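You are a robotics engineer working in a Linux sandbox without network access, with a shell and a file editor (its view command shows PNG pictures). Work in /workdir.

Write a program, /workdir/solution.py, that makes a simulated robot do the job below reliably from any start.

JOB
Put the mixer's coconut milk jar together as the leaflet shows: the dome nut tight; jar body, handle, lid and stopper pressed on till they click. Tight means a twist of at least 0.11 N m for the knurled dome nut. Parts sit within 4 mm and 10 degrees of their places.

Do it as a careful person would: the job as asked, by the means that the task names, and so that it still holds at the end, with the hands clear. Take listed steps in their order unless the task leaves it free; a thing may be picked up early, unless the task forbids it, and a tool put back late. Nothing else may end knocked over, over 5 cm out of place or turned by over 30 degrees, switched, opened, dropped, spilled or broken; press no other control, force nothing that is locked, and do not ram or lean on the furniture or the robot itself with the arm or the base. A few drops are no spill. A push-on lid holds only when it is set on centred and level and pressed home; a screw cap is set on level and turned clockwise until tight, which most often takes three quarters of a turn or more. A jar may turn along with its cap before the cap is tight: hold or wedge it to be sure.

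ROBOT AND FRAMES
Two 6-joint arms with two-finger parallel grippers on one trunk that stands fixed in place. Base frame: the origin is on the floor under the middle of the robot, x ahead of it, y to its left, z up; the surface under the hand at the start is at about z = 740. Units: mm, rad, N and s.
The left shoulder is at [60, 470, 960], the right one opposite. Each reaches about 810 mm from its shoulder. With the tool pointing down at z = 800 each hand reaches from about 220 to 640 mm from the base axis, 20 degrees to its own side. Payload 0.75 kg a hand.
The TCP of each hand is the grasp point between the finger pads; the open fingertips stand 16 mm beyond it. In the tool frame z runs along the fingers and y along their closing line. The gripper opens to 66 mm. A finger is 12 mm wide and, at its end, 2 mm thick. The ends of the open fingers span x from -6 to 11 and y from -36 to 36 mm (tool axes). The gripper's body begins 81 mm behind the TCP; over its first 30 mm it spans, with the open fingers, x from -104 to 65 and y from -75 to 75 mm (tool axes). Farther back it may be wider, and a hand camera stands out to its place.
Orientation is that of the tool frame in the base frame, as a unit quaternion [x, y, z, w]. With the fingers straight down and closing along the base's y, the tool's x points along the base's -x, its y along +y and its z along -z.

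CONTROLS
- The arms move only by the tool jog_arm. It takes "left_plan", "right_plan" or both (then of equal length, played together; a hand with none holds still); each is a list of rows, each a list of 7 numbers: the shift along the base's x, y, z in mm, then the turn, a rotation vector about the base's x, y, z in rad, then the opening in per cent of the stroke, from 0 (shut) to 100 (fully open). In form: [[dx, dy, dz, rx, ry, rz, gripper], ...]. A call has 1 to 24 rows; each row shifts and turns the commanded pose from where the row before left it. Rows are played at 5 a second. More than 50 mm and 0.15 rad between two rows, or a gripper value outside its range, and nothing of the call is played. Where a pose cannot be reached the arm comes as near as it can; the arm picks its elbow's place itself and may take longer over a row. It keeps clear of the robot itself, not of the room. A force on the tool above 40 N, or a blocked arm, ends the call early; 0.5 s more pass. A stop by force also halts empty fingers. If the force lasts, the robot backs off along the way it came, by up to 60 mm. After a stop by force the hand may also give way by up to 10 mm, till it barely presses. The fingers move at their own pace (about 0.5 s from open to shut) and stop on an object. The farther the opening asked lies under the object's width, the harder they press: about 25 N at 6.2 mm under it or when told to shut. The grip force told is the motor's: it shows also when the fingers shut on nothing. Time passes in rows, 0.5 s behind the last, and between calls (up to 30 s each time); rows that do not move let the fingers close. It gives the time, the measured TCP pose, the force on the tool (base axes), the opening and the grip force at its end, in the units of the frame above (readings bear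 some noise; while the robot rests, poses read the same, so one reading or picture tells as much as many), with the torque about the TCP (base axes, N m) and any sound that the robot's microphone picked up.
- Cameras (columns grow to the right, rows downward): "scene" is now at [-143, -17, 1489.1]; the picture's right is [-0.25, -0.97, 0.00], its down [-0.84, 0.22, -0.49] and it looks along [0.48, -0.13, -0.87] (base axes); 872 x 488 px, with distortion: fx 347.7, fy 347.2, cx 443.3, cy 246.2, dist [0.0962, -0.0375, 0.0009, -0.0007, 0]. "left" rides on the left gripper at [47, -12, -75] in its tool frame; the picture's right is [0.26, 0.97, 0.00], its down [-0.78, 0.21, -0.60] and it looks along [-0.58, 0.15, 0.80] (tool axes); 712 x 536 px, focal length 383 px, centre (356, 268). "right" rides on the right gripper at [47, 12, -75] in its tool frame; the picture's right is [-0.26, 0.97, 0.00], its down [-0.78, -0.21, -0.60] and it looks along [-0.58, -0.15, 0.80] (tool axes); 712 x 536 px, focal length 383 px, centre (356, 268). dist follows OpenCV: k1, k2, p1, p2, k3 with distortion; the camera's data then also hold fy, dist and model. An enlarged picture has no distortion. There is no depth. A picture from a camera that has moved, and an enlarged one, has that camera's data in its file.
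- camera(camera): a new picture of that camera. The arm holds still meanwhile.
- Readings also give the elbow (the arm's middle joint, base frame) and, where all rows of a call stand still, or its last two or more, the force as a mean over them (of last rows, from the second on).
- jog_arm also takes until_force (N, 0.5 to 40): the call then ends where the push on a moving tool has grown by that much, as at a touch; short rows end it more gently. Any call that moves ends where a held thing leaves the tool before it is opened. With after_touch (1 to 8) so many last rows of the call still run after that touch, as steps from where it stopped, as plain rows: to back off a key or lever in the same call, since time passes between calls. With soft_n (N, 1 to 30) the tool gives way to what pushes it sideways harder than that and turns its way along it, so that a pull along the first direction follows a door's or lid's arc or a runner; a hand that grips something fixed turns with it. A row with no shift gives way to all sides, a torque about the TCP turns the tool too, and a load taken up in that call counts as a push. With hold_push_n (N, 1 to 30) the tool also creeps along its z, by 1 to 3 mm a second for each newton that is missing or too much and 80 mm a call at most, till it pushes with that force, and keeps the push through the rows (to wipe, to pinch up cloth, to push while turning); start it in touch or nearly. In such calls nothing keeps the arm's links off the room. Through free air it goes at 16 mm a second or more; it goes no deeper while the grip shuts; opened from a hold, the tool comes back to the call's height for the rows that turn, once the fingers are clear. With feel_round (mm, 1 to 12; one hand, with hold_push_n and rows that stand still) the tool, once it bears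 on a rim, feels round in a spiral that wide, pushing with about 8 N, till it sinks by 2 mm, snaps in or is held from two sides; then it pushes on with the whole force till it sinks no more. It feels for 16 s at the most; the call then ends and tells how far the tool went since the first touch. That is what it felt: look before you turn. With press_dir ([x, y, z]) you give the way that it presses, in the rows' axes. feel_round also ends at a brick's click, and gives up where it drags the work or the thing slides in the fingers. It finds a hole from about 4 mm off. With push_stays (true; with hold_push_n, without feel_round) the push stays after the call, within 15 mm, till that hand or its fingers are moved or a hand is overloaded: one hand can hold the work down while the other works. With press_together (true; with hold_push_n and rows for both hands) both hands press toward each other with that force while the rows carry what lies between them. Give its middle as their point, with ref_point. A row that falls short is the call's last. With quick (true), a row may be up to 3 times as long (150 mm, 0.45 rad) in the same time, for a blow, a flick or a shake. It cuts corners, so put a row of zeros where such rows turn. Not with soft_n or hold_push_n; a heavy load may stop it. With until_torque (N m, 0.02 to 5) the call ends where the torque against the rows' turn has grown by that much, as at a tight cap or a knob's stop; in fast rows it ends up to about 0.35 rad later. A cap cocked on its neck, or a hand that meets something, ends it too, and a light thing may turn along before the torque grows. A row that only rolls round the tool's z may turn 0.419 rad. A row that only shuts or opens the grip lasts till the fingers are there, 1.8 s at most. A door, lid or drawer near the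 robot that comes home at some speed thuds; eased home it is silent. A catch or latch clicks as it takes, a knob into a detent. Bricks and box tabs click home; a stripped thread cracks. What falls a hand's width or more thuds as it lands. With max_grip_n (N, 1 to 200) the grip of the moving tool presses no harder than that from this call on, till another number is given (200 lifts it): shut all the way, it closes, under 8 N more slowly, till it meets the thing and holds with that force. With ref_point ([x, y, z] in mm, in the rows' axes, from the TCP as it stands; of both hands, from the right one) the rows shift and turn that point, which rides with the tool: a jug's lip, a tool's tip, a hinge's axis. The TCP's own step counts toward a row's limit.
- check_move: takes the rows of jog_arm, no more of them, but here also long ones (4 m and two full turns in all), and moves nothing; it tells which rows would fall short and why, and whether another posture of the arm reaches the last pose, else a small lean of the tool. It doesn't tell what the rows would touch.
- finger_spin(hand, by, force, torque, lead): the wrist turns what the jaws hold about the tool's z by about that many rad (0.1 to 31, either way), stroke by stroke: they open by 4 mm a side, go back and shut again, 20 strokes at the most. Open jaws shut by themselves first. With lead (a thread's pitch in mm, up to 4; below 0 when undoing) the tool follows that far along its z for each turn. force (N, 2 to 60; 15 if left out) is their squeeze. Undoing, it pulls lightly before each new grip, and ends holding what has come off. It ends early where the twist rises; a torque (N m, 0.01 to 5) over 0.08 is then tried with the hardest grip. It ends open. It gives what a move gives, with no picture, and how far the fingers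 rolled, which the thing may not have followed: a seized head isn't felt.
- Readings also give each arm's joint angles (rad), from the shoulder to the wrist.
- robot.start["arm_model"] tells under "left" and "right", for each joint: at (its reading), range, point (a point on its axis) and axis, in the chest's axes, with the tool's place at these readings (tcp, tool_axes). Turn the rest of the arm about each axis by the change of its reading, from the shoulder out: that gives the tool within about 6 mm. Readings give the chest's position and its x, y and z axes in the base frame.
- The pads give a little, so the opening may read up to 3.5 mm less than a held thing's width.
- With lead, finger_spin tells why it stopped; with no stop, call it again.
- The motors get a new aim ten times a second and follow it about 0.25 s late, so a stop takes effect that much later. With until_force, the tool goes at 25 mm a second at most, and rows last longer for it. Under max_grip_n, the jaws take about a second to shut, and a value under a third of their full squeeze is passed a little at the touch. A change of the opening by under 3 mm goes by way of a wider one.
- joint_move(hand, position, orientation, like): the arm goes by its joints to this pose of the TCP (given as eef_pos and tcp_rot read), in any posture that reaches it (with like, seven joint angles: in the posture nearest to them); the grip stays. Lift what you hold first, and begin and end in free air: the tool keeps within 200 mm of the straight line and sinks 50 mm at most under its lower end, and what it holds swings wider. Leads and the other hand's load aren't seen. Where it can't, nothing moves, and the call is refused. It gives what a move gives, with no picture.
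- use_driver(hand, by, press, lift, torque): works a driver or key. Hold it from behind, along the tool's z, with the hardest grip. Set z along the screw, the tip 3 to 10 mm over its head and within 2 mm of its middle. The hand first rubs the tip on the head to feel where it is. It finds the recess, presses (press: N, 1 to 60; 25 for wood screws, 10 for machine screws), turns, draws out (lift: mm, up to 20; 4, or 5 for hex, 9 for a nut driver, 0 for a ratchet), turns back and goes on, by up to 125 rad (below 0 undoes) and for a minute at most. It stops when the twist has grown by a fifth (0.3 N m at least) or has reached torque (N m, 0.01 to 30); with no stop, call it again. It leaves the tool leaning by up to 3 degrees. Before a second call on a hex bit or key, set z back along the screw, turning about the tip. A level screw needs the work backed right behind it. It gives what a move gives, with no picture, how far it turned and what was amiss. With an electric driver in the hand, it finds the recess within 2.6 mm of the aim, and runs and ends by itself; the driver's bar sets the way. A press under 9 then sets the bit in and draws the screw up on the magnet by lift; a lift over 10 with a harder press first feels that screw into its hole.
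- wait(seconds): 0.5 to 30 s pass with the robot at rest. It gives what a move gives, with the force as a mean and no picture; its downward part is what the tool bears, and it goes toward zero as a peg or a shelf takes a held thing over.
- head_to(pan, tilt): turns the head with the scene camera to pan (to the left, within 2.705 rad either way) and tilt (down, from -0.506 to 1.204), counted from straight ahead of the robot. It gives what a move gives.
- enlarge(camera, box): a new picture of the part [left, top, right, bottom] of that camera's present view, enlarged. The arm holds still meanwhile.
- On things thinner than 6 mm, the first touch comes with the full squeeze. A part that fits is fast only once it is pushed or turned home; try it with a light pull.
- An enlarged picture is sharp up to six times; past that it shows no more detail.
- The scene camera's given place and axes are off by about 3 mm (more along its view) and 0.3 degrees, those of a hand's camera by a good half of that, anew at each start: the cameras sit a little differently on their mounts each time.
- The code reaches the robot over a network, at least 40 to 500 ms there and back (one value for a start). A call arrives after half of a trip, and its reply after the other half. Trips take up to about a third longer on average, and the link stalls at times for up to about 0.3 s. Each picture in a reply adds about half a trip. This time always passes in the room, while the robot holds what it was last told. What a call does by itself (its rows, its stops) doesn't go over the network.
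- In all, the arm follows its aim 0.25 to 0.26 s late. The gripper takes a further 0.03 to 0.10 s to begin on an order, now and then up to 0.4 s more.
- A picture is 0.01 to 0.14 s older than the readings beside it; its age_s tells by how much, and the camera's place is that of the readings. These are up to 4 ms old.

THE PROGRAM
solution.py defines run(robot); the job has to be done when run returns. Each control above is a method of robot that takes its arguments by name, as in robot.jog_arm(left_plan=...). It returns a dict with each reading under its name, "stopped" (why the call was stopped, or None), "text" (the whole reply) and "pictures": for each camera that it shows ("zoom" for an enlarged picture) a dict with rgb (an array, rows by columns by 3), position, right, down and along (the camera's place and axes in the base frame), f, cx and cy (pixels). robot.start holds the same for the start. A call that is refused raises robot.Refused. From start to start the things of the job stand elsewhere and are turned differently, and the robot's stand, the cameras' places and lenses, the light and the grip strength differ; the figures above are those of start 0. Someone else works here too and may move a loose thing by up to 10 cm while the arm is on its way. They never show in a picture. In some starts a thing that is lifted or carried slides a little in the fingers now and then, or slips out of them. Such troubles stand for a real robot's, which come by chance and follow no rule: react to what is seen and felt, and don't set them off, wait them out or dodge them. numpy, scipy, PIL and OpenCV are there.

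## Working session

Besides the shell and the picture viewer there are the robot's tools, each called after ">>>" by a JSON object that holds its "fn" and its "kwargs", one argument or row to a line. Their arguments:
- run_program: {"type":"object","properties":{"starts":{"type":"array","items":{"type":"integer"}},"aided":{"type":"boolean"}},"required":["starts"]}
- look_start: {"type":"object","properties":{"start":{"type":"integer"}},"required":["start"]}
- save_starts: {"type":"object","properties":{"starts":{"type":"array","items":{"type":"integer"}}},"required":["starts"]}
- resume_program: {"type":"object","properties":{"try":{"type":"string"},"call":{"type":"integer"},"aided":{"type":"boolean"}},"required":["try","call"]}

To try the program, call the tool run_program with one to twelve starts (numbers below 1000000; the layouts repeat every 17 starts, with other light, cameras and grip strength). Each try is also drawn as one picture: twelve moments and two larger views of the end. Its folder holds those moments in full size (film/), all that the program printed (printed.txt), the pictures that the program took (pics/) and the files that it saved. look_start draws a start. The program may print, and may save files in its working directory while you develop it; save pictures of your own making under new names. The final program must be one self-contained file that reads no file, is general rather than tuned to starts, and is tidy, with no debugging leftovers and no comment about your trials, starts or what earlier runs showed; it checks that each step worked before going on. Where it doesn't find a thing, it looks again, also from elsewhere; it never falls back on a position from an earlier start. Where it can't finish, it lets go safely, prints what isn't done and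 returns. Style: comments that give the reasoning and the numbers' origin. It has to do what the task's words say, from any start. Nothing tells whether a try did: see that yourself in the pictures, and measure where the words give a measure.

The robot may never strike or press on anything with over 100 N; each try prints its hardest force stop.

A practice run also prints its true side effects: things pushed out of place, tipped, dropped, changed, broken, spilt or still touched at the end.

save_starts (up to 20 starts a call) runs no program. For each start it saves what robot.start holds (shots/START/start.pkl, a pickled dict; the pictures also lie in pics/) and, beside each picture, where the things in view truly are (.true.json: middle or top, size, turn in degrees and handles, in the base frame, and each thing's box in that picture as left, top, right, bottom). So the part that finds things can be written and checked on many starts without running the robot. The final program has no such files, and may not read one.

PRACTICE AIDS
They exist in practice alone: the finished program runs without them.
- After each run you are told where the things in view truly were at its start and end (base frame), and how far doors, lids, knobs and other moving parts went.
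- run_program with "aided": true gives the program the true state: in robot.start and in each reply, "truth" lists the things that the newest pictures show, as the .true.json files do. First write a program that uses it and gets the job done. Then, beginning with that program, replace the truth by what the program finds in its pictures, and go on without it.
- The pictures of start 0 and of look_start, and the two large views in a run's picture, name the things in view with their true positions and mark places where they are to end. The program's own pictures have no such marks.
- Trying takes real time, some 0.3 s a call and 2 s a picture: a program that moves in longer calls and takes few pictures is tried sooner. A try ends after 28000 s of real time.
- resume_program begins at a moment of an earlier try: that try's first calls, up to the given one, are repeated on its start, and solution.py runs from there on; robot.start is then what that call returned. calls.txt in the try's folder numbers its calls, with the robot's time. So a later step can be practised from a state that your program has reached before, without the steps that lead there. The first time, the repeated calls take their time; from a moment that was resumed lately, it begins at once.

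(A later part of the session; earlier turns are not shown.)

```bash
cd /workdir/dev; cat s70_work.py s80_job.py
```

```text
# ---------------------------------------------------------------------------
# Handling: look, take, carry, set down.
# ---------------------------------------------------------------------------
# The stretch of table on which the things may lie, and the head's pan and tilt that show it.
WORK_AREA = np.array([(x, y, z) for x in (200, 730) for y in (-700, 460) for z in (TABLE_Z, TABLE_Z + 120)])
HEAD_PAN, HEAD_TILT = -0.13, 0.85


def swivel(camera, picture, shift):
    """Turn a camera so that what it should see moves by shift pixels."""
    camera.pose = camera.pose @ pose(R=rot(np.array([shift[1], -shift[0], 0]) / picture.f))


def ball(centre, radius):
    return centre + radius * np.vstack([np.eye(3), -np.eye(3)])


class Handler:
    def __init__(self, robot):
        self.link, self.scene = Link(robot), Scene()
        self.arms = self.link.arms
        self.link.turn_head(HEAD_PAN, HEAD_TILT)

    # ----- looking

    def holding(self):
        return any(arm.hold for arm in self.arms)

    def hands(self):
        return [thing for arm in self.arms for thing in arm.solids()]

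    def align_head(self, picture):
        """The hands' pictures have the last word on where things are: fit the head's own place to them."""
        head, hiding = self.link.head, self.scene.known() + self.hands()
        fixed = [part for part in self.scene.known() if isinstance(part.carriers()[-1], Part) and part.name != "leaflet"]
        if fixed:
            swivel(head, picture, best_shift(picture, fixed, hiding, 0.012 * picture.f)[0])
            fit([picture], fixed, hiding, {head: (head.pose, spread(4, 0.1))}, (8, 5, 3))

    def survey(self):
        """With both hands out of the way, find out from the head what lies where."""
        for arm in self.arms:
            self.park(arm)
        picture = self.link.mosaic(WORK_AREA, (3, 2))
        self.align_head(picture)
        self.scene.survey(picture)

    def look(self, arm, close=None, seek=None, head=False):
        """Fit the hand's pose and all things in view to its camera's picture; tells how well each agrees.

        close is a part to enlarge as well (with head, also from there); seek one that may be 14 mm off.
        """
        scene, camera = self.scene, arm.camera
        pictures = [self.link.picture(arm)]
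        if close is not None:
            pictures.append(self.link.close_up(arm, close.centre() + 1.25 * (close.cloud() - close.centre())))
        wide, prior = pictures[0], arm.camera_prior()
        things, hiding = scene.known(), scene.known() + self.hands()
        variances = np.diag(prior[1])
        doubt = 2.2 * wide.f * np.sqrt(variances[3:].max() + variances[:3].max() / 200 ** 2)
        if doubt > 14:
            swivel(camera, wide, best_shift(wide, [t for t in things if camera not in t.carriers()], hiding, min(doubt, 60))[0])
        counts = np.bincount(Edges(wide, things, hiding).owner, minlength=len(things))
        if head:
            pictures.append(self.link.close_up(None, ball(close.centre(), close.radius + 30)))
            self.align_head(pictures[-1])
            counts += np.bincount(Edges(pictures[-1], things, hiding).owner, minlength=len(things))
        things = [thing for thing, count in zip(things, counts) if count > 3 or thing is seek]
        priors = {c: (c.pose, c.spread) for thing in things for c in thing.carriers() if isinstance(c, Part)}
        priors[camera] = prior
        shares, spreads = fit([wide], things, hiding, priors, (30, 20, 12, 7, 4, 3) if doubt > 14 else (14, 8, 4, 3))
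        if seek is not None:
            middle = seek.centre()
            shift, _ = best_shift(wide, scene.group(seek), hiding, 14 * wide.f / norm(middle - camera.pose[:3, 3]))
            found = shifted(seek.world(), wide.point_at(wide.pixel_of(middle) + shift, middle[2]) - middle)
            self.reconsider(seek, [seek.pose @ inv(seek.world()) @ found], pictures, 0.03)
            priors[seek] = (seek.pose, seek.spread)
        if head:
            priors[self.link.head] = (self.link.head.pose, spread(2, 0.05))
        if seek is not None or close is not None:
            shares, spreads = fit(pictures, things, hiding, priors, (16, 10, 6, 4, 3) if head else (8, 5, 3))
        arm.learn(prior, spreads[camera])
        self.pictures = pictures
        return shares

    def reconsider(self, part, starts, pictures, lead=0.12):
        """Fit a part from its pose and from some others; tells whether one of those agreed better by lead, and was taken."""
        results = []
        for part.pose in [part.pose] + starts:
            shares, _ = fit(pictures, self.scene.group(part), self.scene.known() + self.hands(),
                            {part: (part.pose, part.spread)}, (14, 8, 4, 3))
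            results.append((overall(shares) + lead * (not results), part.pose))
        part.pose = max(results, key=lambda result: result[0])[1]
        return part.pose is not results[0][1]

    @staticmethod
    def expect(shares, part):
        """Raise a setback if enough of a part should show, and does not."""
        share, count = shares.get(part, (1, 0))
        if count > 12 and share < 0.7 * part.least_share:
            raise Setback("the %s is not where it was" % part.name)

    def colours(self, picture, wide, without):
        colours = Colours(picture, wide)
        for thing in self.scene.known() + self.hands():
            if without not in thing.carriers():
                colours.explain(thing)
        return colours

    def view(self, target, distance, without=()):
        """Bring an empty hand's camera to bear on a point; gives that arm."""
        arm, q = viewpoint(self.scene, [arm for arm in self.arms if arm.hold is None], target, distance, without)
        arm.opening = STROKE
        self.travel(arm, q)
        self.look(arm)
        return arm

    def inspect(self, part):
        """From the head alone it is hard to tell how a part lies: judge that anew, from close by as well. Gives the arm that looked."""
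        if part.pose is None:
            self.hunt(part)
        place = part.centre()
        arm = self.view(place, 165 + part.radius, self.scene.group(part))
        around = ball(place, 1.2 * part.radius + 18)
        wide, near, far = self.link.picture(arm), self.link.close_up(arm, around), self.link.close_up(None, around)
        self.align_head(far)
        self.scene.search(part, self.colours(near, wide, part), far, self.hands())
        if part.pose is None:
            part.refuted.append(place)
            raise Setback("the %s is not where it was" % part.name)
        part.refuted = []
        return arm

    def hunt(self, part):
        """The head cannot see a part: look for it with the hands' cameras, all over the table."""
        for y, x in ((y, x) for y in (-120, 80, -320, 260, -520) for x in (540, 340)):
            try:
                wide = self.link.picture(self.view(np.array([x, y, TABLE_Z]), 330))
            except Setback:
                continue
            self.scene.search(part, self.colours(wide, wide, part), hands=self.hands())
            if part.pose is not None:
                return
        raise Setback("the %s is nowhere to be seen" % part.name)

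    # ----- moving

    def park(self, arm):
        """Take a hand out of the other's way and out of the head camera's view."""
        goal = inverse(arm.side, pose([340, -490 * arm.side - 30, 1060], TOOL_DOWN))
        if np.abs(arm.q - goal)[:3].max() > 0.1:
            arm.follow(plan_route(self.scene, arm, goal))

    def travel(self, arm, goal):
        for other in self.arms:
            if other is not arm:
                self.park(other)
        arm.follow(plan_route(self.scene, arm, goal))

    @staticmethod
    def aim(arm, goal, point, tolerance):
        """Bring a point of the tool frame to within tolerance mm of its place, seen from above."""
        for _ in range(4):
            here = apply(arm.tool, point)
            miss, step = apply(goal, point) - here, step_between(arm.tool, goal)
            if norm(miss[:2]) > 3.5 or abs(miss[2]) > 2.5 or norm(step[3:5]) > 2.5 * DEG:
                arm.line(goal)
            elif norm(miss[:2]) > tolerance or abs(step[5]) > 1.5 * DEG:
                arm.nudge(here, miss, step[5])
            else:
                break

    def take(self, move):
        arm, part = move.arm, move.part

        def above(height):
            return backed(part.world() @ move.grip, height)

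        arm.opening = move.opening
        self.travel(arm, facing(arm.side, raised(arm.side, arm.joints_for(above(40)), 70), part.centre()))
        self.expect(self.look(arm, close=part, seek=part), part)
        arm.line(above(30))
        self.expect(self.look(arm), part)
        self.aim(arm, above(30), PAD, 1.5)
        arm.line(above(0), pace=12)
        self.expect(self.look(arm), part)
        self.aim(arm, above(0), PAD, 0.8)
        arm.grip(0)
        # The pads give, and the body's flaring wall reads wider than it is.
        if not max(move.width - 4, 0.7) < arm.width < move.width + 5:
            arm.grip(move.opening)
            raise Setback("the fingers missed the " + part.name)
        part.ride_with(arm.camera)
        # It may slide a little in the pads, and swivel about them.
        from_pad = lever(part.pose[:3, 3] - apply(inv(arm.mount), PAD))
        part.spread, arm.hold = from_pad @ spread(1.5, 2.5) @ from_pad.T, move
        arm.line(shifted(arm.tool, EZ * move.lift), pace=15)
        self.check_hold(arm)

    def check_hold(self, arm):
        """Measure how a part sits in the fingers; if it has slid, try its likely new places."""
        part = arm.hold.part
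        # The hand's own camera sees too little of these to tell their tilt.
        before, head = part.pose, part.name in ("body", "handle", "lid")
        shares = self.look(arm, close=part, head=head)
        if shares.get(part, (0, 0))[0] < part.least_share + 0.2:
            pad = inv(arm.mount) @ pose(PAD)
            slides = [pose((x, 0, z), rot(EY * turn * DEG)) for x in (-5, 0, 5) for z in (-5, 0, 5) for turn in (-12, 0, 12)]
            if self.reconsider(part, [pad @ slide @ inv(pad) @ before for slide in slides], self.pictures[::2]):
                shares = self.look(arm, close=part, head=head)
        self.expect(shares, part)
        return shares

    @staticmethod
    def tool_for(arm, goal):
        """The tool pose that puts the held part at the goal pose."""
        return goal @ inv(arm.hold.part.world()) @ arm.tool

    def let_go(self, arm):
        """Ease off any push, open the fingers a little and draw them back."""
        move = arm.hold
        arm.follow([arm.q], free=False)
        move.part.ride_with(None)
        arm.hold = None
        arm.grip(move.release)
        self.back_off(arm)

    @staticmethod
    def back_off(arm):
        arm.line(backed(arm.tool, 30), pace=15)
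        arm.follow(arm.swing(arm.q, raised(arm.side, arm.q, 40)))

    def set_down(self, move):
        arm, part = move.arm, move.part
        self.check_hold(arm)
        arm.line(self.tool_for(arm, shifted(move.goal, -EZ * 1.5)), pace=6, free=False)
        self.let_go(arm)
        self.scene.settle(part, arm.camera.pose[:3, 3])

    def fetch(self, part, goals, goal_costs=0.0, fitting=True, seen=False):
        """Get a part in hand and over one of the goals, setting it down for a new grip where need be; gives the last Move."""
        for _ in range(7):
            if not (seen or self.holding() or self.scene.is_pegged(part)):
                self.inspect(part)
            move, _ = Planner(self.scene, self.arms, part).plan(goals(), goal_costs, fitting)
            arm, seen = move.arm, False
            if self.holding():
                arm.hold = move
            else:
                self.take(move)
            self.travel(arm, arm.joints_for(self.tool_for(arm, shifted(move.goal, EZ * move.drop))))
            if move.final:
                return move
            self.set_down(move)
        raise Setback("the %s will not lie so that a hand can take it" % part.name)

    def recover(self):
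        """After a setback: get the hands clear, then see anew what lies where."""
        for arm in self.arms:
            if arm.hold is not None and arm.width < max(arm.hold.width - 6, 0.7):
                arm.hold.part.pose = arm.hold.part.rides_with = arm.hold = None
            if arm.hold is not None:
                part = arm.hold.part
                rise = Room(self.scene, self.scene.group(part)).rise_to_clear(part.cloud()) + 15
                if rise > 5:
                    arm.line(shifted(arm.tool, EZ * rise), pace=10)
            elif min(Room(self.scene).clearance(arm.tool, hand_shape(arm.width))) < 18:
                if arm.opening < arm.width - 1:
                    arm.grip(min(arm.width + 12, STROKE))
                self.back_off(arm)
        self.survey()


# ---------------------------------------------------------------------------
# The job, in the leaflet's order.
# ---------------------------------------------------------------------------
class Step:
    """One part to be fitted: its point tip goes to the point at on the part it sits on.

    catches are the heights over that seat where it may catch on something, each
    with the play it has there; it is let go at the height stop. It fits in so
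    many ways round (0: in any). touch is where the fingertips press it home or
    turn it, and how far apart they stand to begin with.
    """

    def __init__(self, name, on, at, catches, ways=0, stop=-1.5, touch=None, tip=(0, 0, 0)):
        self.name, self.on, self.catches, self.ways, self.stop, self.touch = name, on, catches, ways, stop, touch
        self.at, self.tip = np.array(at, float), np.array(tip, float)


def on_spindle(name, height, ways=0):
    """The spindle's stud ends 78 mm over the foot's base and its square shank at 66.3 mm; a square hole takes it 3 mm lower."""
    return Step(name, "foot", (0, 0, height), [(78 - height, 1.4), ((63.3 if ways else 66.3) - height, 1.0)], ways)


STEPS = (
    on_spindle("bush", 33.5), on_spindle("four-armed beater", 42.6, 4), on_spindle("spacer", 50.8), on_spindle("two-armed beater", 59, 4),
    # The nut's thread takes 6 mm over its seat.
    Step("nut", "foot", (0, 0, 67), [(11, 1.0)], stop=3.5, touch=((0, 0, 6), 39)),
    # No finger fits between the gasket and the foot's wall: it is let go just inside the wall and sinks home.
    Step("gasket", "foot", (0, 0, 30), [(16, 1.2)], stop=12.5),
    Step("sleeve", "foot", (0, 0, 30.8), [(34, 3.0), (7.2, 1.4)]),
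    Step("body", "foot", (0, 0, 38), [(91, 3.0), (8, 1.4)], ways=4, stop=0.5),
    Step("handle", "body", (70.4, 0, 67.8), [(17.9, 0.6)], ways=1, stop=2, touch=((7, 0, 86), 0), tip=(6, 0, 54.5)),
    Step("lid", "body", (0, 0, 96.3), [(8.7, 1.4)], stop=1, touch=((0, 0, 30), 31)),
    Step("stopper", "lid", (0, 0, 19.6), [(10.4, 1.0)], stop=1, touch=((0, 0, 32), 0)),
)
NUT, BODY, HANDLE, STOPPER, CLICKING = STEPS[4], STEPS[7], STEPS[8], STEPS[10], STEPS[7:]
# A part is in its seat within so many mm, and near enough to be pressed or turned home within so many.
SEATED, NEARLY = 3.5, 7.0
# The job asks for 0.11 N m; the rest covers the reading's noise.
TIGHT = 0.14
# Where to aim next, in units of the play, when a part catches.
PECKS = ((0, 0), (0, 0), (1, 0), (-1, 0), (0, 1), (0, -1), (1.4, 1.4), (-1.4, -1.4), (1.4, -1.4), (-1.4, 1.4))


class Job(Handler):
    def __init__(self, robot):
        super().__init__(robot)
        self.foot, self.site, self.done = self.scene["foot"], np.zeros(3), []
        # For each step that has got so far, the seat that its part was brought to, in the foot's frame.
        self.brought = {}
        # How many catches had been heard when the present step began.
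        self.heard_before = 0

    def seat(self, step, yaw=None):
        """A part's pose when fitted, turned by yaw from the part it sits on; by default as near as may be to its present turn."""
        base = self.scene[step.on].world()
        if yaw is None:
            yaw = yaw_of(self.scene[step.name].world()) - yaw_of(base)
            yaw -= wrap(yaw, 2 * np.pi / step.ways) if step.ways else 0
        R = rot(EZ * (yaw_of(base) + yaw))
        return pose(apply(base, step.at) - R @ step.tip, R)

    def goals(self, step):
        """The poses in which a hand may let go of a part."""
        ways = step.ways or 24
        return [shifted(self.seat(step, 2 * np.pi * k / ways), EZ * max(step.stop - 1, 0)) for k in range(ways)]

    def offset(self, step):
        """Where a part's tip is, from its seat."""
        return apply(self.scene[step.name].world(), step.tip) - apply(self.scene[step.on].world(), step.at)

    def site_foot(self):
        """The nut needs an upright hand over the foot, and the other hand has to reach it, too. Move it if it stands ill."""
        scene, foot = self.scene, self.foot
        if foot.pose is None:
            self.inspect(foot)
        group, here = scene.group(foot), foot.world()
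        if norm(here[:3, 3] - self.site) < 30 and not self.holding():
            return
        sites, spare = free_sites(scene, 66, group)
        sites = np.vstack([sites, here[:3, 3]])
        spare = np.r_[spare, np.linalg.norm(Room(scene, group).points[:, :2] - here[:2, 3], axis=1).min() - 66]
        right, left = (np.linalg.norm((sites - shoulder(side))[:, :2], axis=1) for side in (1, -1))
        # An upright hand works well up to 540 mm from its shoulder; rolling, it sweeps a circle of 120 mm.
        costs = left + 5 * np.maximum(right - 540, 0) + 2 * np.maximum(25 - spare, 0)
        if scene["leaflet"].pose is not None:
            costs += 5 * np.maximum(150 - cKDTree(scene["leaflet"].cloud()[:, :2]).query(sites[:, :2])[0], 0)
        costs[-1] += 1000 * (self.holding() or here[2, 2] < np.cos(2 * DEG) or here[0, 3] < scene.edge + 66) - 45
        if costs.argmin() < len(sites) - 1:
            site = sites[costs.argmin()]
            self.set_down(self.fetch(foot, lambda: [pose(site, R) for R in turns(EZ, np.arange(24) * 15 * DEG)], fitting=False))
        self.inspect(foot)
        self.site = foot.pose[:3, 3]

    def body_turn_costs(self):
        """The body may sit four ways round: what each would cost when the handle is to go on."""
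        body, handle = self.scene["body"], self.scene["handle"]
        if handle.pose is None:
            return 0.0
        saved, costs = (body.pose, body.rides_with), []
        for seat in self.goals(BODY):
            body.pose, body.rides_with = seat, None
            try:
                costs.append(Planner(self.scene, self.arms, handle).plan(self.goals(HANDLE))[1])
            except Setback:
                costs.append(np.inf)
        body.pose, body.rides_with = saved
        return np.minimum(np.array(costs), 60) - min(*costs, 60)

    def watch(self, arm, step):
        """Look at the held part and where it is to go; tells its height over its seat."""
        self.expect(self.check_hold(arm), self.scene[step.on])
        return self.offset(step)[2]

    def insert(self, arm, step):
        """Lower the held part past each place where it may catch. If it does, lift it and aim again."""
        part = self.scene[step.name]

        def tool_at(height, aside=(0, 0)):
            # A beater that catches may also be turned amiss.
            turn = 8 * DEG * (aside[0] + aside[1]) * ("beater" in step.name)
            return self.tool_for(arm, moved(self.seat(step), np.array([*aside, height, 0, 0, turn])))

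        height = self.watch(arm, step)
        for catch, play in step.catches:
            for number, peck in enumerate(PECKS):
                if number or height > catch + 9:
                    arm.line(tool_at(catch + 6), pace=12)
                    height = self.watch(arm, step)
                for _ in range(2):
                    tip, goal = apply(inv(arm.tool) @ part.world(), step.tip), tool_at(height, play * np.array(peck))
                    if norm((apply(goal, tip) - apply(arm.tool, tip))[:2]) < 0.5 * play:
                        break
                    self.aim(arm, goal, tip, 0.4 * play)
                    height = self.watch(arm, step)
                arm.line(tool_at(max(catch - 7, step.stop), play * np.array(peck)), pace=3, free=False)
                height = self.watch(arm, step)
                if height < catch - 2.5:
                    break
            else:
                raise Setback("the %s catches on its way down" % step.name)
        if height > step.stop + 1.5:
            arm.line(tool_at(step.stop), pace=5, free=False)

    def press_home(self, arm):
        """Bear down harder and harder till a catch is heard to take, or to give. They take at 5 to 15 N."""
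        # The body's rim and the handle lie outside the base they stand on, and a push
        # straight down would tip them. It leans towards the jar's axis, by up to 1 in 3.
        inward = (self.foot.world()[:3, 3] - apply(arm.tool, PAD)) * [1, 1, 0]
        way, force, heard = inward / max(3 * norm(inward), 150) - EZ, 0, len(self.link.catches)
        while force < 24 and len(self.link.catches) == heard:
            force += 4
            arm.press(way, force - 4, force)
        arm.press(way, force, 1)

    def hover(self, step):
        """Bring a hand's fingertips level over the spot where they work on a part; gives the arm, and its pose for each height over that."""
        part, (spot, opening) = self.scene[step.name], step.touch
        arm, q = upright_over(self.scene, self.arms, apply(part.world(), spot) + EZ * 25, opening)
        arm.opening, R = opening, forward(arm.side, q)[:3, :3]

        def above(height):
            return pose(apply(part.world(), spot) + EZ * height - R @ PAD, R)

        self.travel(arm, raised(arm.side, q, 30))
        self.expect(self.look(arm, close=part, head=True), part)
        arm.line(above(18 if step is NUT else 12))
        return arm, above

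    def push_home(self, step):
        """Press a part home with the fingertips alone, since a grip can pry it loose again; gives the arm that did it."""
        arm, above = self.hover(step)
        self.expect(self.look(arm), self.scene[step.name])
        self.aim(arm, above(12), PAD, 1.0)
        arm.line(above(0), pace=4, free=False)
        self.press_home(arm)
        self.back_off(arm)
        return arm

    def tighten(self, arm):
        """Run the nut down, nearly a turn with each grip, till the twist has risen."""
        foot, (spot, opening), idle = self.foot, NUT.touch, []
        pad = np.array([0.5, 0, PAD[2]])
        for stroke in range(14):
            if arm.hold is None:
                # With open fingers the twist that is read is the wrist's own friction.
                idle.append(arm.roll(-2.9 * arm.side, -2.7 * arm.side))
                self.expect(self.look(arm, seek=foot), foot)
                R = turn_between(arm.tool[:3, 2], -EZ) @ arm.tool[:3, :3]
                self.aim(arm, pose(apply(foot.world(), NUT.at + spot) - R @ pad, R), pad, 1.0)
                arm.grip(0)
            else:
                self.attach(NUT, 5)
                arm.hold, self.scene["nut"].spread = None, spread((0.3, 0.3, 1), 0.5)
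            # The first 4 strokes cannot reach the seat. After them, bearing down keeps the foot from turning along too soon.
            before, push = apply(arm.tool, pad), 3 if stroke < 4 else max(10, 1.3 * stroke)
            twist = arm.roll(2.8 * arm.side, force=push)
            foot.pose = shifted(foot.pose, (apply(arm.tool, pad) - before) * [1, 1, 0])
            arm.follow([arm.q], free=False)
            arm.grip(opening)
            if stroke >= 4 and twist - np.median(idle) > TIGHT:
                self.back_off(arm)
                # Once the nut is tight, the foot turns along.
                self.look(arm, close=foot, seek=foot, head=True)
                return self.scene.find_turn(foot, self.pictures, self.hands())
        raise Setback("the nut does not come tight")

    def attach(self, step, height=0.0):
        """Take a part to be so high over the seat that it was brought to."""
        part = self.scene[step.name]
        part.pose, part.rides_with, part.spread = shifted(self.brought[step], EZ * height), self.foot, spread(0.7, 1)

    def misfit(self, arm, step):
        """Look for a part in its seat, and where it may have caught over it. Tells how many mm it is off; inf if it is not on the jar."""
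        part = self.scene[step.name]
        before = None if part.pose is None else part.world()
        self.attach(step)
        part.spread = spread((1.5, 1.5, 4), 4)
        share = self.look(arm, close=part, head=True).get(part, (0, 0))[0]
        if share < part.least_share + 0.2:
            starts = [shifted(self.brought[step], EZ * height) @ pose(R=rot(EZ * turn * DEG))
                      for height in [5] + [catch for catch, _ in step.catches] for turn in ((0, -20, 20) if step.ways == 4 else (0,))]
            if self.reconsider(part, starts, self.pictures[::2]):
                share = self.look(arm, close=part, head=True).get(part, (0, 0))[0]
        if share < 0.7 * part.least_share:
            part.pose, part.rides_with = before, None
            return np.inf
        part.spread = spread(0.7, 1)
        # The tilt is counted so that 7 degrees weigh as much as 3.5 mm.
        return max(norm(self.offset(step)), 0.5 * angle_between(part.world()[:3, 2], EZ) / DEG)

    def clicked(self, step):
        catches = self.link.catches
        return step in CLICKING and (sum(catches) > 0 if step is BODY else 1 in catches[self.heard_before:])

    def put_on(self, step, seen):
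        """Fetch a part and lower it into its seat; gives the arm that did it."""
        part = self.scene[step.name]
        if seen:
            part.ride_with(None)
        costs = self.body_turn_costs() if step is BODY else 0.0
        arm = self.fetch(part, lambda: self.goals(step), costs, seen=seen).arm
        self.brought[step] = inv(self.foot.world()) @ self.seat(step)
        self.insert(arm, step)
        if step is BODY and not self.clicked(step):
            self.press_home(arm)
        if step is not NUT:
            self.let_go(arm)
        return arm

    def fit_part(self, step):
        # An earlier try may have left the part on the jar.
        left_on, misfit = step in self.brought and not self.holding(), np.inf
        if left_on or self.foot.pose is None:
            arm = self.inspect(self.foot)
            misfit = self.misfit(arm, step) if left_on else np.inf
        # What has clicked must stay, and so must the nut on its thread: to take it again would lift the whole jar.
        if self.clicked(step) and left_on:
            self.attach(step)
        elif misfit > (NEARLY if step.touch else SEATED) or step is BODY:
            arm = self.put_on(step, np.isfinite(misfit))
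        elif step is NUT:
            arm, _ = self.hover(step)
        if step is NUT:
            self.tighten(arm)
        elif step.touch:
            if not self.clicked(step) and self.misfit(arm, step) > NEARLY:
                raise Setback("the %s is not in its seat" % step.name)
            self.attach(step, 0 if self.clicked(step) else 2)
            # A catch lower down that has come loose is pressed home again along with this one.
            for _ in range(3):
                if sum(self.link.catches) <= CLICKING.index(step):
                    arm = self.push_home(step)
        if self.misfit(arm, step) > SEATED:
            if not self.clicked(step):
                raise Setback("the %s is not in its seat" % step.name)
            self.attach(step)
        if step in CLICKING and not self.clicked(step):
            raise Setback("the %s does not click home" % step.name)

    def attempt(self, action, *arguments):
        """Carry out an action; after a setback, see anew what lies where and try again, up to five times."""
        for number in range(6):
            try:
                if number:
                    self.recover()
                return action(*arguments)
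            except (Setback, np.linalg.LinAlgError) as setback:
                print(setback)
        raise Setback("too many setbacks")

    def work(self):
        self.attempt(self.survey)
        for step in STEPS:
            # Till the gasket is in, the foot can be taken by its wall.
            if len(self.done) <= 5:
                self.attempt(self.site_foot)
            self.heard_before = len(self.link.catches)
            self.attempt(self.fit_part, step)
            self.done.append(step)
        # A push on the stopper reaches every catch but the handle's.
        for step in (STOPPER, HANDLE):
            if sum(self.link.catches) < len(CLICKING):
                self.attempt(self.push_home, step)

    def withdraw(self):
        """Set down whatever a hand still holds, and take both hands away."""
        for arm in self.arms:
            if arm.hold is not None:
                part = arm.hold.part
                goals = np.concatenate(Planner(self.scene, self.arms, part).rests())
                self.set_down(self.fetch(part, lambda: goals, fitting=False))
        for arm in self.arms:
            self.park(arm)


def run(robot):
    job = Job(robot)
    for stage in (job.work, lambda: job.attempt(job.withdraw)):
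        try:
            stage()
        except Setback as setback:
            print("Giving up:", setback)
    missing = [step.name for step in STEPS if step not in job.done]
    if missing:
        print("Not done: these parts are not fitted:", ", ".join(missing))
    elif sum(job.link.catches) < len(CLICKING):
        print("Not done: a catch has come loose and does not take again.")
    else:
        print("The jar is put together.")
```

```bash
cd /workdir/dev; cat s60_plan.py s50_arm.py
```

```text
# ---------------------------------------------------------------------------
# Planning: which hand takes a part how, where there is room, and by which way.
# ---------------------------------------------------------------------------
def shell(xs, ys, zs, spacing=10.0):
    """Points on the faces of a box."""
    lines = [np.linspace(low, high, int((high - low) / spacing) + 2) for low, high in (xs, ys, zs)]
    grid = np.stack(np.meshgrid(*lines), axis=-1).reshape(-1, 3)
    return grid[np.any((grid == grid.min(axis=0)) | (grid == grid.max(axis=0)), axis=1)]


def finger_points():
    """Points round one shut finger, from its sections (z, least x, greatest x, thickness)."""
    sections = np.array([(-81, -28, 31, 29), (-52, -28, 31, 29), (-42, -23, 22, 28), (-20, -15, 17, 19), (16.7, -2, 9, 1)])
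    rings = []
    for z in (16.7, 13, 9, 5, 0, -6, -13, -20, -28, -36, -44, -52, -61, -71):
        low, high, thickness = (np.interp(z, sections[:, 0], sections[:, k]) for k in (1, 2, 3))
        ring_ = shell((low, high), (0.07 * max(-z, 0), thickness), (z - 99, z + 99), 5.0 if z > -10 else 9.0)
        rings.append(np.unique(ring_[np.abs(ring_[:, 2] - z) < 98][:, :2], axis=0) @ np.eye(2, 3) + EZ * z)
    return np.vstack(rings)


HAND_POINTS = np.vstack([shell(*spans, spacing) for spans, spacing in zip(HAND_BOXES, (10, 14, 14, 10, 18))])
FINGER_POINTS = finger_points()
HEAD = np.array([-143.0, 0.0, 1490.0])
TOOL_DOWN = np.diag([-1.0, 1.0, -1.0])


def hand_shape(opening):
    """Points on the hand, and the room that each needs: the farther from the fingertips, the less sure its place."""
    finger_ = FINGER_POINTS + EY * opening / 2
    points = np.vstack([finger_, finger_ * [1, -1, 1], HAND_POINTS])
    return points, np.minimum(0.5 + 0.07 * (PAD[2] - points[:, 2]), 9.0)


class Room:
    """Some of the scene's things, as obstacles."""
    AMPLE = 30.0

    def __init__(self, scene, without=(), more=()):
        self.scene = scene
        clouds = [part.cloud()[part.materials != WOOD] for part in scene.known() if part not in without]
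        self.points = np.vstack(clouds + list(more) + [np.zeros((1, 3))])
        self.tree = cKDTree(self.points)

    def distance(self, points):
        return np.minimum(self.tree.query(points, distance_upper_bound=self.AMPLE)[0], self.AMPLE)

    def clearance(self, tool, shape):
        """The room to spare between the obstacles and a shape that rides with the tool, and under it."""
        points, margins = apply(tool, shape[0]), shape[1]
        return np.min(self.distance(points) - margins), np.min(points[:, 2] - self.scene.ground(points) - margins)

    def rise_to_clear(self, cloud):
        """How far something must go straight up to be above all that stands in it or within 12 mm of it."""
        def cells(points):
            return tuple(np.clip((points[:, :2] + [0, 900]) // 4, 0, 449).astype(int).T)

        heights = np.full((450, 450), TABLE_Z, np.float32)
        np.maximum.at(heights, cells(self.points), self.points[:, 2])
        return float(np.max(cv2.dilate(heights, np.ones((7, 7)))[cells(cloud)] - cloud[:, 2]))


class Grips:
    """All the ways to take one part: tool poses in its frame, each with the width held and a cost."""

    def __init__(self, name):
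        self.poses, self.widths, self.openings = [], [], []
        round_ = np.arange(0, 360, 15) * DEG
        if name in ("bush", "spacer", "nut", "lid", "stopper"):
            height, width, bite = {"bush": (4.5, 25, 4), "spacer": (4.5, 18.7, 4), "nut": (8, 24.6, 5.5),
                                   "lid": (22, 37.6, 7), "stopper": (24, 19.6, 5.5)}[name]
            for angle in round_:
                # The nut is turned by rolling the tool, so it belongs on the tool's axis.
                self._add(EZ * height, heading(angle), width, bite, ahead=0.5 if name == "nut" else PAD[0])
        elif "beater" in name:
            four = name.startswith("four")
            for angle in (45, 135, 225, 315) if four else (90, 270):
                self._add(EZ * 4.5, heading(angle * DEG), 25 if four else 18.5, 4, leans=20 if four else 40)
        elif name == "handle":
            for sign in (1, -1):
                self._add((9, 0, 79), sign * EY, 19.6, 5)
                self._add((43.3, 0, 55), sign * EY, 21.2, 7)
                for height in (34, 52):
                    self._add((43.3, 0, height), sign * EX, 15.5, 7, gap=5)
        else:
            # Rings too wide for the gripper are pinched by their wall.
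            radius, height, width, bite, flare = {"foot": (51, 39.5, 7.5, 6.5, 0), "gasket": (42.7, 5.5, 7, 2.5, 0),
                                                  "sleeve": (35.6, 90, 3.2, 8, 0), "body": (57, 96, 3, 9, 0.131)}[name]
            for angle in round_:
                for sign in (1, -1):
                    self._add(radius * heading(angle) + EZ * height, sign * unit(heading(angle) - flare * EZ), width, bite, leans=50)
        self.poses, self.widths = np.array(self.poses), np.array(self.widths)
        # What the hand's camera cannot see of a part, it cannot steer.
        points = Part(name).points[::20]
        seen = np.array([apply(inv(grip @ MOUNTS["right"]), points) for grip in self.poses])
        self.costs = 8 * np.mean(seen[..., 1] < -0.68 * seen[..., 2], axis=1)
        # What a grip costs besides, if the part is to be fitted with it.
        self.fitting_costs = np.zeros(len(self.poses))
        if name == "nut":
            self.fitting_costs[self.poses[:, 2, 2] > -0.999] = np.inf
        elif name == "handle":
            # Only a grip right over the peg can push it home, and from straight above its tilt does not show.
            eye_x = (self.poses @ MOUNTS["right"])[:, 0, 3]
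            self.fitting_costs = np.where(self.widths == 19.6, 4.0 * (np.abs(eye_x - 22) < 45), np.inf)

    def _add(self, contact, closing, width, bite, leans=170, ahead=PAD[0], gap=9):
        """Grips that close along one line through the contact, with the fingertips bite mm beyond it."""
        down = unit(closing * closing[2] - EZ)
        upright = np.c_[np.cross(closing, down), closing, down]
        for R in turns(closing, np.arange(-leans, leans + 1, 10) * DEG) @ upright:
            self.poses.append(pose(contact - R @ [ahead, 0, PAD[2] - bite], R))
            self.widths.append(width)
            self.openings.append(width + 2 * gap)


GRIPS = {name: Grips(name) for name in SHAPES if name not in FURNITURE}


class Move:
    """A plan to take a part from where it lies to a pose with one grip; final if that pose is one of its goals."""

    def __init__(self, arm, part, index, goal, lift, drop, final):
        self.arm, self.part, self.index, self.goal, self.lift, self.drop, self.final = arm, part, index, goal, lift, drop, final
        grips = GRIPS[part.name]
        self.grip, self.width, self.opening = grips.poses[index], grips.widths[index], grips.openings[index]
        self.release = self.width + 10


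class Planner:
    """Finds the cheapest chain of moves that brings a part to one of some goal poses.

    Where no grip suits both ends, because the part lies on its side or only the
    other arm reaches it, the chain leads over rests on the table.
    """
    MOVE_COST = 7.0

    def __init__(self, scene, arms, part):
        self.scene, self.arms, self.part, self.grips = scene, arms, part, GRIPS[part.name]
        group = scene.group(part)
        self.room = Room(scene, without=group)
        self.own = np.vstack([apply(inv(part.world()) @ p.world(), p.points) for p in group])
        self.own_tree = cKDTree(self.own)
        self.shapes = {opening: hand_shape(opening) for opening in {*self.grips.widths, *self.grips.openings}}
        self.fouled, self.checked = {}, {}

    def rise(self, T):
        """How far above a pose the part is free to move sideways."""
        return max(self.room.rise_to_clear(apply(T, self.own)), 12) + 14

    def posture_costs(self, poses, rise, lean_scale):
        """For poses that differ by turn and place only: the cost of each arm and grip, obstacles aside."""
        costs = np.full((len(poses), len(self.arms), len(self.grips.poses)), np.inf, np.float32)
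        tools = poses[0] @ self.grips.poses
        lean = np.arccos(np.clip(-tools[:, 2, 2], -1, 1))
        points, margins = self.shapes[max(self.shapes)]
        lowest = (tools[:, 2, :3] @ points.T - margins).min(axis=1) + tools[:, 2, 3]
        ground = min(apply(poses[0], self.own)[:, 2].min(), self.scene.ground(poses[0, :3, 3]))
        usable = np.flatnonzero((lean < 95 * DEG) & (lowest > ground - 2))
        tools = poses[:, None] @ self.grips.poses[usable]
        above = tools + rise * np.outer(np.eye(4)[2], np.eye(4)[3])
        for k, arm in enumerate(self.arms):
            costs[:, k, usable] = (np.maximum(awkwardness(inverse(arm.side, tools)), 0.7 * awkwardness(inverse(arm.side, above)))
                                   + (lean[usable] / lean_scale) ** 2 + self.grips.costs[usable])
        return costs

    def crowding(self, T, index):
        """What it costs that things are near a hand which comes down to this grip; inf if it would touch."""
        grip, width = self.grips.poses[index], self.grips.widths[index]
        points, margins = shape = self.shapes[self.grips.openings[index]]
        if index not in self.fouled:
            self.fouled[index] = np.min(self.own_tree.query(apply(grip, points), distance_upper_bound=10)[0] - 0.5 * margins) < 1
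        tool = T @ grip
        key = ((tool[:3] * [20, 20, 20, 1] + 0.01).round().astype(int).tobytes(), width)
        if key not in self.checked and not self.fouled[index]:
            spare, over_ground = self.room.clearance(tool, shape)
            # The open hand comes and goes along its fingers; the shut one lifts and lowers the part.
            for other, on_way in ((backed(tool, 14), shape), (backed(tool, 30), shape), (shifted(tool, EZ * 22), self.shapes[width])):
                spare = min(spare, self.room.clearance(other, on_way)[0]) if spare > 0 else spare
            self.checked[key] = np.inf if spare <= 0 or over_ground < -0.3 else (max(8 - spare, 0) / 4) ** 2
        return np.inf if self.fouled[index] else self.checked[key]

    def rests(self):
        """For each way up that the part can be set down: its poses at some roomy sites, turned every way."""
        sites, spare = free_sites(self.scene, self.part.radius, self.scene.group(self.part))
        chosen = []
        for k in np.argsort(0.12 * np.linalg.norm(sites[:, :2] - [340, -40], axis=1) - np.minimum(spare, 60)):
            if len(chosen) < 20 and all(norm(sites[k] - other) > 50 for other in chosen):
                chosen.append(sites[k])
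        families = []
        for up in SET_DOWN.get(self.part.name, [EZ]) if chosen else []:
            R = turn_between(up, EZ)
            middle = R @ self.part.middle
            lying = pose([-middle[0], -middle[1], -(self.own @ R[2]).min()], R)
            families.append(np.array([pose(site, yaw) @ lying for site in chosen for yaw in turns(EZ, np.arange(12) * 30 * DEG)]))
        return families

    def plan(self, goals, goal_costs=0.0, fitting=True):
        """The first Move of the cheapest chain, and that chain's cost. fitting is false where the goals are on the table."""
        poses = np.array([self.part.world()] + list(goals))
        ends = len(poses)
        costs = np.concatenate([self.posture_costs(poses[:1], self.rise(poses[0]), 26 * DEG),
                                self.posture_costs(poses[1:], self.rise(poses[1]), (20 if fitting else 26) * DEG)])
        costs[1:] += self.grips.fitting_costs if fitting else 0
        costs[costs > 25] = np.inf
        values = np.r_[np.inf, np.ones(ends - 1) * goal_costs]
        for node, index in zip(*np.nonzero(np.isfinite(costs).any(axis=1))):
            costs[node, :, index] += self.crowding(poses[node], index)
        for k, arm in enumerate(self.arms):
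            if arm.hold is not None and arm.hold.part is self.part:
                costs[0] = np.inf
                costs[0, k, arm.hold.index] = 0
        chain, cost = self._cheapest(costs, values)
        if cost > 2 * self.MOVE_COST + np.min(values):
            families = self.rests()
            poses = np.concatenate([poses] + families)
            costs = np.concatenate([costs] + [self.posture_costs(family, 30, 26 * DEG) for family in families])
            values, done = np.r_[values, np.full(len(poses) - ends, np.inf)], set()
            for _ in range(400):
                chain, cost = self._cheapest(costs, values)
                unchecked = {(node, index) for a, _, index, b in chain for node in (a, b) if node >= ends} - done
                if not unchecked:
                    break
                for node, index in unchecked:
                    crowding = self.crowding(poses[node], index)
                    costs[slice(None) if self.fouled[index] else node, :, index] += crowding
                done |= unchecked
        if not chain:
            raise Setback("no hand has a way to bring the %s to its place" % self.part.name)
        self.chain = [(self.arms[k].name, poses[a], poses[b], index) for a, k, index, b in chain]
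        _, k, index, node = chain[0]
        return Move(self.arms[k], self.part, index, poses[node], self.rise(poses[0]), self.rise(poses[node]), node < ends), cost

    def _cheapest(self, costs, values):
        """Work back from the goals, a move at a time; gives (from, arm, grip, to) for each move from pose 0."""
        flat, rounds, best = costs.reshape(len(costs), -1), [], ([], np.inf)
        for _ in range(4):
            if best[1] < (len(rounds) + 1) * self.MOVE_COST:
                break
            landing = flat + values[:, None].astype(np.float32)
            taking = flat + landing.min(axis=0)
            rounds.append((taking.argmin(axis=1), landing.argmin(axis=0)))
            values = taking.min(axis=1) + self.MOVE_COST
            if values[0] < best[1]:
                chain, node = [], 0
                for holds, targets in rounds[::-1]:
                    chain.append((node, *divmod(holds[node], costs.shape[2]), targets[holds[node]]))
                    node = chain[-1][-1]
                best = (chain, values[0])
        return best


def plan_route(scene, arm, goal):
    """Joint angles, row by row, to a goal posture: as low as leaves the hand and its load 20 mm of room."""
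    load = scene.group(arm.hold.part) if arm.hold else []
    room, (points, margins) = Room(scene, without=load), hand_shape(arm.width)
    for part in load:
        cloud = apply(inv(arm.tool), part.cloud()[::len(part.points) // 400 + 1])
        points, margins = np.vstack([points, cloud]), np.r_[margins, np.full(len(cloud), 2.0)]

    def spare(q):
        return min(room.clearance(forward(arm.side, q + arm.error[:6]), (points, margins)))

    ends = [arm.q, goal]
    heights, spares = [forward(arm.side, q)[2, 3] for q in ends], [spare(q) for q in ends]
    best = (-np.inf, None)
    for level in min(heights) + np.array([0, 20, 45, 75, 110, 150, 200, 260]):
        corners = [ends[0]] + [raised(arm.side, q, level - z) for q, z in zip(ends, heights)] + [ends[1]]
        legs = [arm.swing(a, b) for a, b in zip(corners, corners[1:])]
        path = np.array([arm.q] + [q for leg in legs for q in leg])
        fine = np.array([a + (b - a) * share for a, b in zip(path, path[1:]) for share in (0.33, 0.67, 1)])
        # Near its ends a way cannot have more room than they have.
        places = np.array([forward(arm.side, q)[:3, 3] for q in fine])
        needed = np.min([np.full(len(fine), 20.0)] + [
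            s - 4 + 0.15 * np.linalg.norm(places - forward(arm.side, q)[:3, 3], axis=1) for q, s in zip(ends, spares)], axis=0)
        worst = min(spare(q) - need for q, need in zip(fine, needed))
        if worst > best[0] + 1:
            best = (worst, path[1:])
        if worst >= 0:
            break
    if best[0] < -14:
        raise Setback("there is no free way for the %s arm" % arm.name)
    return best[1]


def free_sites(scene, radius, without, spacing=15.0):
    """Places on the table or a board where a disc would lie flat, with each one's distance to the nearest thing."""
    grid = np.stack(np.meshgrid(np.arange(scene.edge + radius + 20, 620, spacing), np.arange(-480, 330, spacing), 0.0), axis=-1).reshape(-1, 3)
    rim = grid[:, None] + (radius + 8) * turns(EZ, np.arange(24) * 15 * DEG)[:, :, 0]
    grid[:, 2] = scene.ground(grid)
    flat = np.all(scene.ground(rim) == grid[:, 2:], axis=1)
    spare = cKDTree(Room(scene, without).points[:, :2]).query(grid[:, :2])[0] - radius
    keep = flat & (spare > 10)
    return grid[keep], spare[keep]


def best_posture(scene, arms, tools_for, costs, opening, spare):
    """Of the tool poses that tools_for gives for each arm, the cheapest with room to spare; as (arm, joint angles)."""
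    room, shape, options = Room(scene), hand_shape(opening), []
    for arm in arms:
        tools = tools_for(arm)
        qs = inverse(arm.side, tools)
        sums = costs + awkwardness(qs) + 0.1 * np.abs(qs - arm.q).sum(axis=1) + 2 * (1 + tools[:, 2, 2])
        options += [option for option in zip(sums, [arm] * len(qs), qs, tools) if np.isfinite(option[0])]
    for _, arm, q, tool in sorted(options, key=lambda option: option[0]):
        if min(room.clearance(tool, shape)) > spare:
            return arm, q
    raise Setback("no free hand can get there")


def viewpoint(scene, arms, target, distance, without=()):
    """An arm and a posture from which its camera sees a point, and from another side than the head does."""
    sights = (turns(EZ, np.arange(12) * 30 * DEG)[:, None] @ turns(EY, np.array([15, 30, 45]) * DEG) @ -EZ).reshape(-1, 3)
    room, cameras, costs = Room(scene, without), [], []
    for sight in sights:
        hidden = np.mean(room.distance(target - np.outer(np.arange(30, distance, 10), sight)) < 15)
        for roll in turns(EZ, np.arange(12) * 30 * DEG):
            # The target is put 8 degrees above the picture's middle, clear of the fingers.
            cameras.append(pose(target - distance * sight, turn_between(EZ, sight) @ roll @ rot(-EX * 8 * DEG)))
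            costs.append(20 * hidden + 2 * max(sight @ unit(target - HEAD), 0.6))
    return best_posture(scene, arms, lambda arm: np.array(cameras) @ inv(arm.mount), np.array(costs), STROKE, 20)


def upright_over(scene, arms, point, opening):
    """An arm and a posture with the fingertips at a point and level. The more a hand leans, the less surely it pushes straight down."""
    leans = np.tile(np.arange(-30, 31, 10), 24)
    Rs = turns(EZ, np.repeat(np.arange(24) * 15 * DEG, 7)) @ turns(EY, leans * DEG) @ TOOL_DOWN
    tools = np.array([pose(point - R @ PAD, R) for R in Rs])
    return best_posture(scene, arms, lambda arm: tools, (leans / 8) ** 2, opening, 8)


# ---------------------------------------------------------------------------
# An arm: where its hand truly is, and how to get it somewhere despite friction.
# ---------------------------------------------------------------------------
STROKE = 66.0
# The middle of the fingertips, in the tool frame.
PAD = np.array([3.0, 0.0, 16.7])
# Each joint is a spring (N mm/rad) between its command and its link. Gravity
# pulls it past the command, by so many rad for each mm of the hand's lever, and
# it only starts once the command leads by its lost motion, which grows with
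# that lever, too. All were fitted to moves between random postures.
STIFFNESS = np.array([43, 265, 227, 10.4, 37, 10.4]) * 1e3
SAG = np.array([0, 40, 28, 90, 70, 0]) * 1e-6
LOST_MOTION, LOST_MOTION_PER_MM = np.array([4, 2, 9, 2.5, 2, 5.5]) * 1e-3, np.array([0, 25, 0, 0, 0, 0]) * 1e-6
# The hand camera's nominal place and axes in the tool frame, from the robot's description.
MOUNTS = {name: pose((47.2, 12.5 * s, -75), Rotation.from_matrix(
    [[-0.2563 * s, -0.7758, -0.5765], [0.9666, -0.206 * s, -0.1526 * s], [0, -0.5964, 0.8027]]).as_matrix())
    for name, s in SIDE.items()}


class Arm:
    # The reading's error has a lasting part, as if each joint were misread, and
    # a passing part that belongs to one posture. Pictures tell about both.
    LASTING = np.diag(np.array([0.015, 0.015, 0.015, 0.045, 0.045, 0.045]) ** 2)
    PASSING = spread(2.0, 0.6)

    def __init__(self, link, name):
        self.link, self.name, self.side = link, name, SIDE[name]
        self.camera, self.mount = Thing(name + " camera", []), MOUNTS[name]
        self.fingers = [Thing("finger", FINGERS[side], rides_with=self.camera) for side in (1, -1)]
        self.housing = Thing("hand", [box(FINGER, *spans) for spans in HAND_BOXES], inv(self.mount), self.camera)
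        self.error = np.zeros(12)
        self.error_spread = block_diag(self.LASTING, self.PASSING)
        self.command, self.bias = None, np.zeros(6)
        # hold is the Move under way while the hand holds a part.
        self.opening, self.hold, self.q = STROKE, None, None

    def take_readings(self, reply):
        q = np.array(reply[self.name + "_joint angles"])[[0, 1, 3, 4, 5, 6]]
        # The position is told more finely than the joint angles are.
        q[:3] += np.linalg.lstsq(jacobian(self.side, q)[:3, :3],
                                 reply[self.name + "_eef_pos"] - forward(self.side, q)[:3, 3], rcond=0.02)[0]
        if self.q is not None:
            kept = np.exp(-np.abs(q - self.q).sum() / 3)
            fade = np.diag(np.r_[np.ones(6), np.full(6, kept)])
            self.error = fade @ self.error
            self.error_spread = fade @ self.error_spread @ fade + block_diag(np.zeros((6, 6)), (1 - kept ** 2) * self.PASSING)
        self.q, self.width = q, reply[self.name + "_grip_width"]
        self.force, self.torque = np.array(reply[self.name + "_contact_force"]), np.array(reply[self.name + "_wrist_torque"])
        self.update()

    def update(self):
        self.tool = moved(forward(self.side, self.q + self.error[:6]), self.error[6:])
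        self.camera.pose = self.tool @ self.mount
        for side, finger_ in zip((1, -1), self.fingers):
            finger_.pose = inv(self.mount) @ pose(EY * side * self.width / 2)

    def solids(self):
        return self.fingers + [self.housing]

    def calibrate(self, data):
        """The camera sits a little off its nominal place: the open finger blades in a picture tell by how much."""
        camera = Thing("mount", [], self.mount)
        blades = [Thing("blade", FINGERS[side][:1], pose(EY * side * self.width / 2)) for side in (1, -1)]
        fit([Picture(data, camera)], blades, blades, {camera: (self.mount, spread(1.5, 0.12))}, (20, 12, 7, 4, 3))
        self.mount = camera.pose
        self.update()

    def camera_prior(self):
        H = self._sensitivity()
        return self.camera.pose, H @ self.error_spread @ H.T + spread(0.2, 0.1)

    def _sensitivity(self):
        return lever(self.tool[:3, :3] @ self.mount[:3, 3]) @ np.c_[jacobian(self.side, self.q), np.eye(6)]

    def learn(self, prior, covariance):
        """Take over the camera pose that a fit from this prior has left, as a Kalman filter would."""
        gain = self.error_spread @ self._sensitivity().T @ np.linalg.inv(prior[1])
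        seen = self.camera.pose
        self.error = self.error + gain @ step_between(prior[0], seen)
        self.error_spread = self.error_spread - gain @ (prior[1] - covariance) @ gain.T
        self.error[6:] = step_between(forward(self.side, self.q + self.error[:6]), seen @ inv(self.mount))
        self.update()

    def joints_for(self, tool):
        q = inverse(self.side, moved(tool, -self.error[6:])) - self.error[:6]
        if not np.all((q > JOINT_LOW) & (q < JOINT_HIGH)):
            raise Setback("the %s arm cannot reach that far" % self.name)
        return q

    def command_for(self, q, way=0.0, push=(0, 0, 0)):
        """The pose to command so that the joints stand at q, on the verge of turning this way, and push so."""
        T, axes, points = chain(self.side, q)
        levers = np.sum(np.cross(T[:3, 3] - 110 * T[:3, 2] - points, -EZ) * axes, axis=1)
        strain = np.sum(np.cross(apply(T, PAD) - points, push) * axes, axis=1) / STIFFNESS
        lead = np.clip(way + strain / 0.002, -1, 1) * (LOST_MOTION + LOST_MOTION_PER_MM * np.abs(levers))
        return forward(self.side, q - SAG * levers + self.bias + lead + strain)

    def anchor(self):
        """Rows only shift the commanded pose, which cannot be read. A joint move sets it to a known one."""
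        self.bias = np.zeros(6)
        command = self.command_for(self.q)
        self.link.call("joint_move", hand=self.name, position=command[:3, 3].tolist(), like=np.insert(self.q, 2, 0).tolist(),
                       orientation=Rotation.from_matrix(command[:3, :3]).as_quat().tolist())
        self.command = command

    def play(self, commands):
        """Lead the commanded pose through these, a row for each or more where the robot's limits ask for it."""
        rows, before = [], self.command
        for command in commands:
            step = step_between(before, command)
            rolling = norm(command[:3, 2] - before[:3, 2]) + norm(step[:3]) < 1e-6
            count = int(max(norm(step[:3]) / 49, norm(step[3:]) / (0.41 if rolling else 0.148))) + 1
            rows += [step / count] * count
            before = command
        for first in range(0, len(rows), 24):
            plan = [row.tolist() + [100 * self.opening / STROKE] for row in rows[first:first + 24]]
            reply = self.link.call("jog_arm", **{self.name + "_plan": plan})
            if reply["stopped"] or "out of reach" in reply["text"]:
                self.anchor()
                raise Setback("the %s arm was stopped: %s" % (self.name, reply["stopped"] or "out of reach"))
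        self.command = before

    def follow(self, path, free=True, push=(0, 0, 0)):
        """Go through these joint angles. Joints that have nowhere to go are held amid their lost motion.

        Half of what a move through free air misses by is made up in the next.
        """
        q, way, commands = self.q, np.zeros(6), []
        for goal in path:
            q, way = goal, np.clip(way + (goal - q) / 0.002, -1, 1)
            commands.append(self.command_for(goal, way, push))
        self.play(commands)
        if free:
            self.bias += 0.5 * np.clip(q - self.q, -0.015, 0.015) * (np.abs(way) > 0.7)

    def line(self, goal, pace=40.0, free=True):
        """Go straight to a pose, by at most pace mm a row."""
        step = step_between(self.tool, goal)
        count = int(max(norm(step[:3]) / pace, norm(step[3:]) / 0.12)) + 1
        self.follow([self.joints_for(moved(self.tool, step * (k + 1) / count)) for k in range(count)], free)

    def nudge(self, point, shift, turn=0.0):
        """Move a point that rides with the tool sideways by a millimetre or two, and roll the tool.

        The wrist joints alone do it: they have hardly any lost motion.
        """
        J = jacobian(self.side, self.q + self.error[:6], point)
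        step = np.linalg.solve(J[[0, 1, 5], 3:], np.r_[shift[:2], turn])
        self.follow([self.q + np.r_[0, 0, 0, step]])

    def press(self, way, start, force):
        """Bear on what the hand touches, from one force to another by 2 N a row."""
        forces = np.linspace(start, force, int(abs(force - start) / 2) + 2)[1:]
        self.play([self.command_for(self.q, push=way * f) for f in forces])

    def roll(self, *stations, force=0.0):
        """Turn the last joint alone through these angles, while bearing down; tells the twist against it at the end."""
        stations = (self.q[5], *stations)
        angles = [angle for a, b in zip(stations, stations[1:]) for angle in np.linspace(a, b, int(abs(b - a) / 0.4) + 2)]
        # Over rows that stand still the reading is a mean.
        self.follow([np.r_[self.q[:5], angle] for angle in angles + angles[-1:] * 3], free=False, push=-EZ * force)
        return -self.torque @ self.tool[:3, 2]

    def grip(self, opening):
        self.opening = opening
        self.play([self.command_for(self.q)])

    def swing(self, start, end):
        """Joint angles from start to end, one set for each row. All joints turn evenly, so none meets a limit."""
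        along = [forward(self.side, start + (end - start) * share) for share in np.linspace(0, 1, 9)]
        steps = np.array([step_between(a, b) for a, b in zip(along, along[1:])])
        count = int(8 * max(np.linalg.norm(steps[:, :3], axis=1).max() / 42, np.linalg.norm(steps[:, 3:], axis=1).max() / 0.135)) + 1
        if np.abs(end - start).max() < 1e-6:
            return []
        # The first and last rows are half as long, to start and stop gently.
        return [start + (end - start) * min((k + 0.5) / count, 1) for k in range(count + 1)]
```

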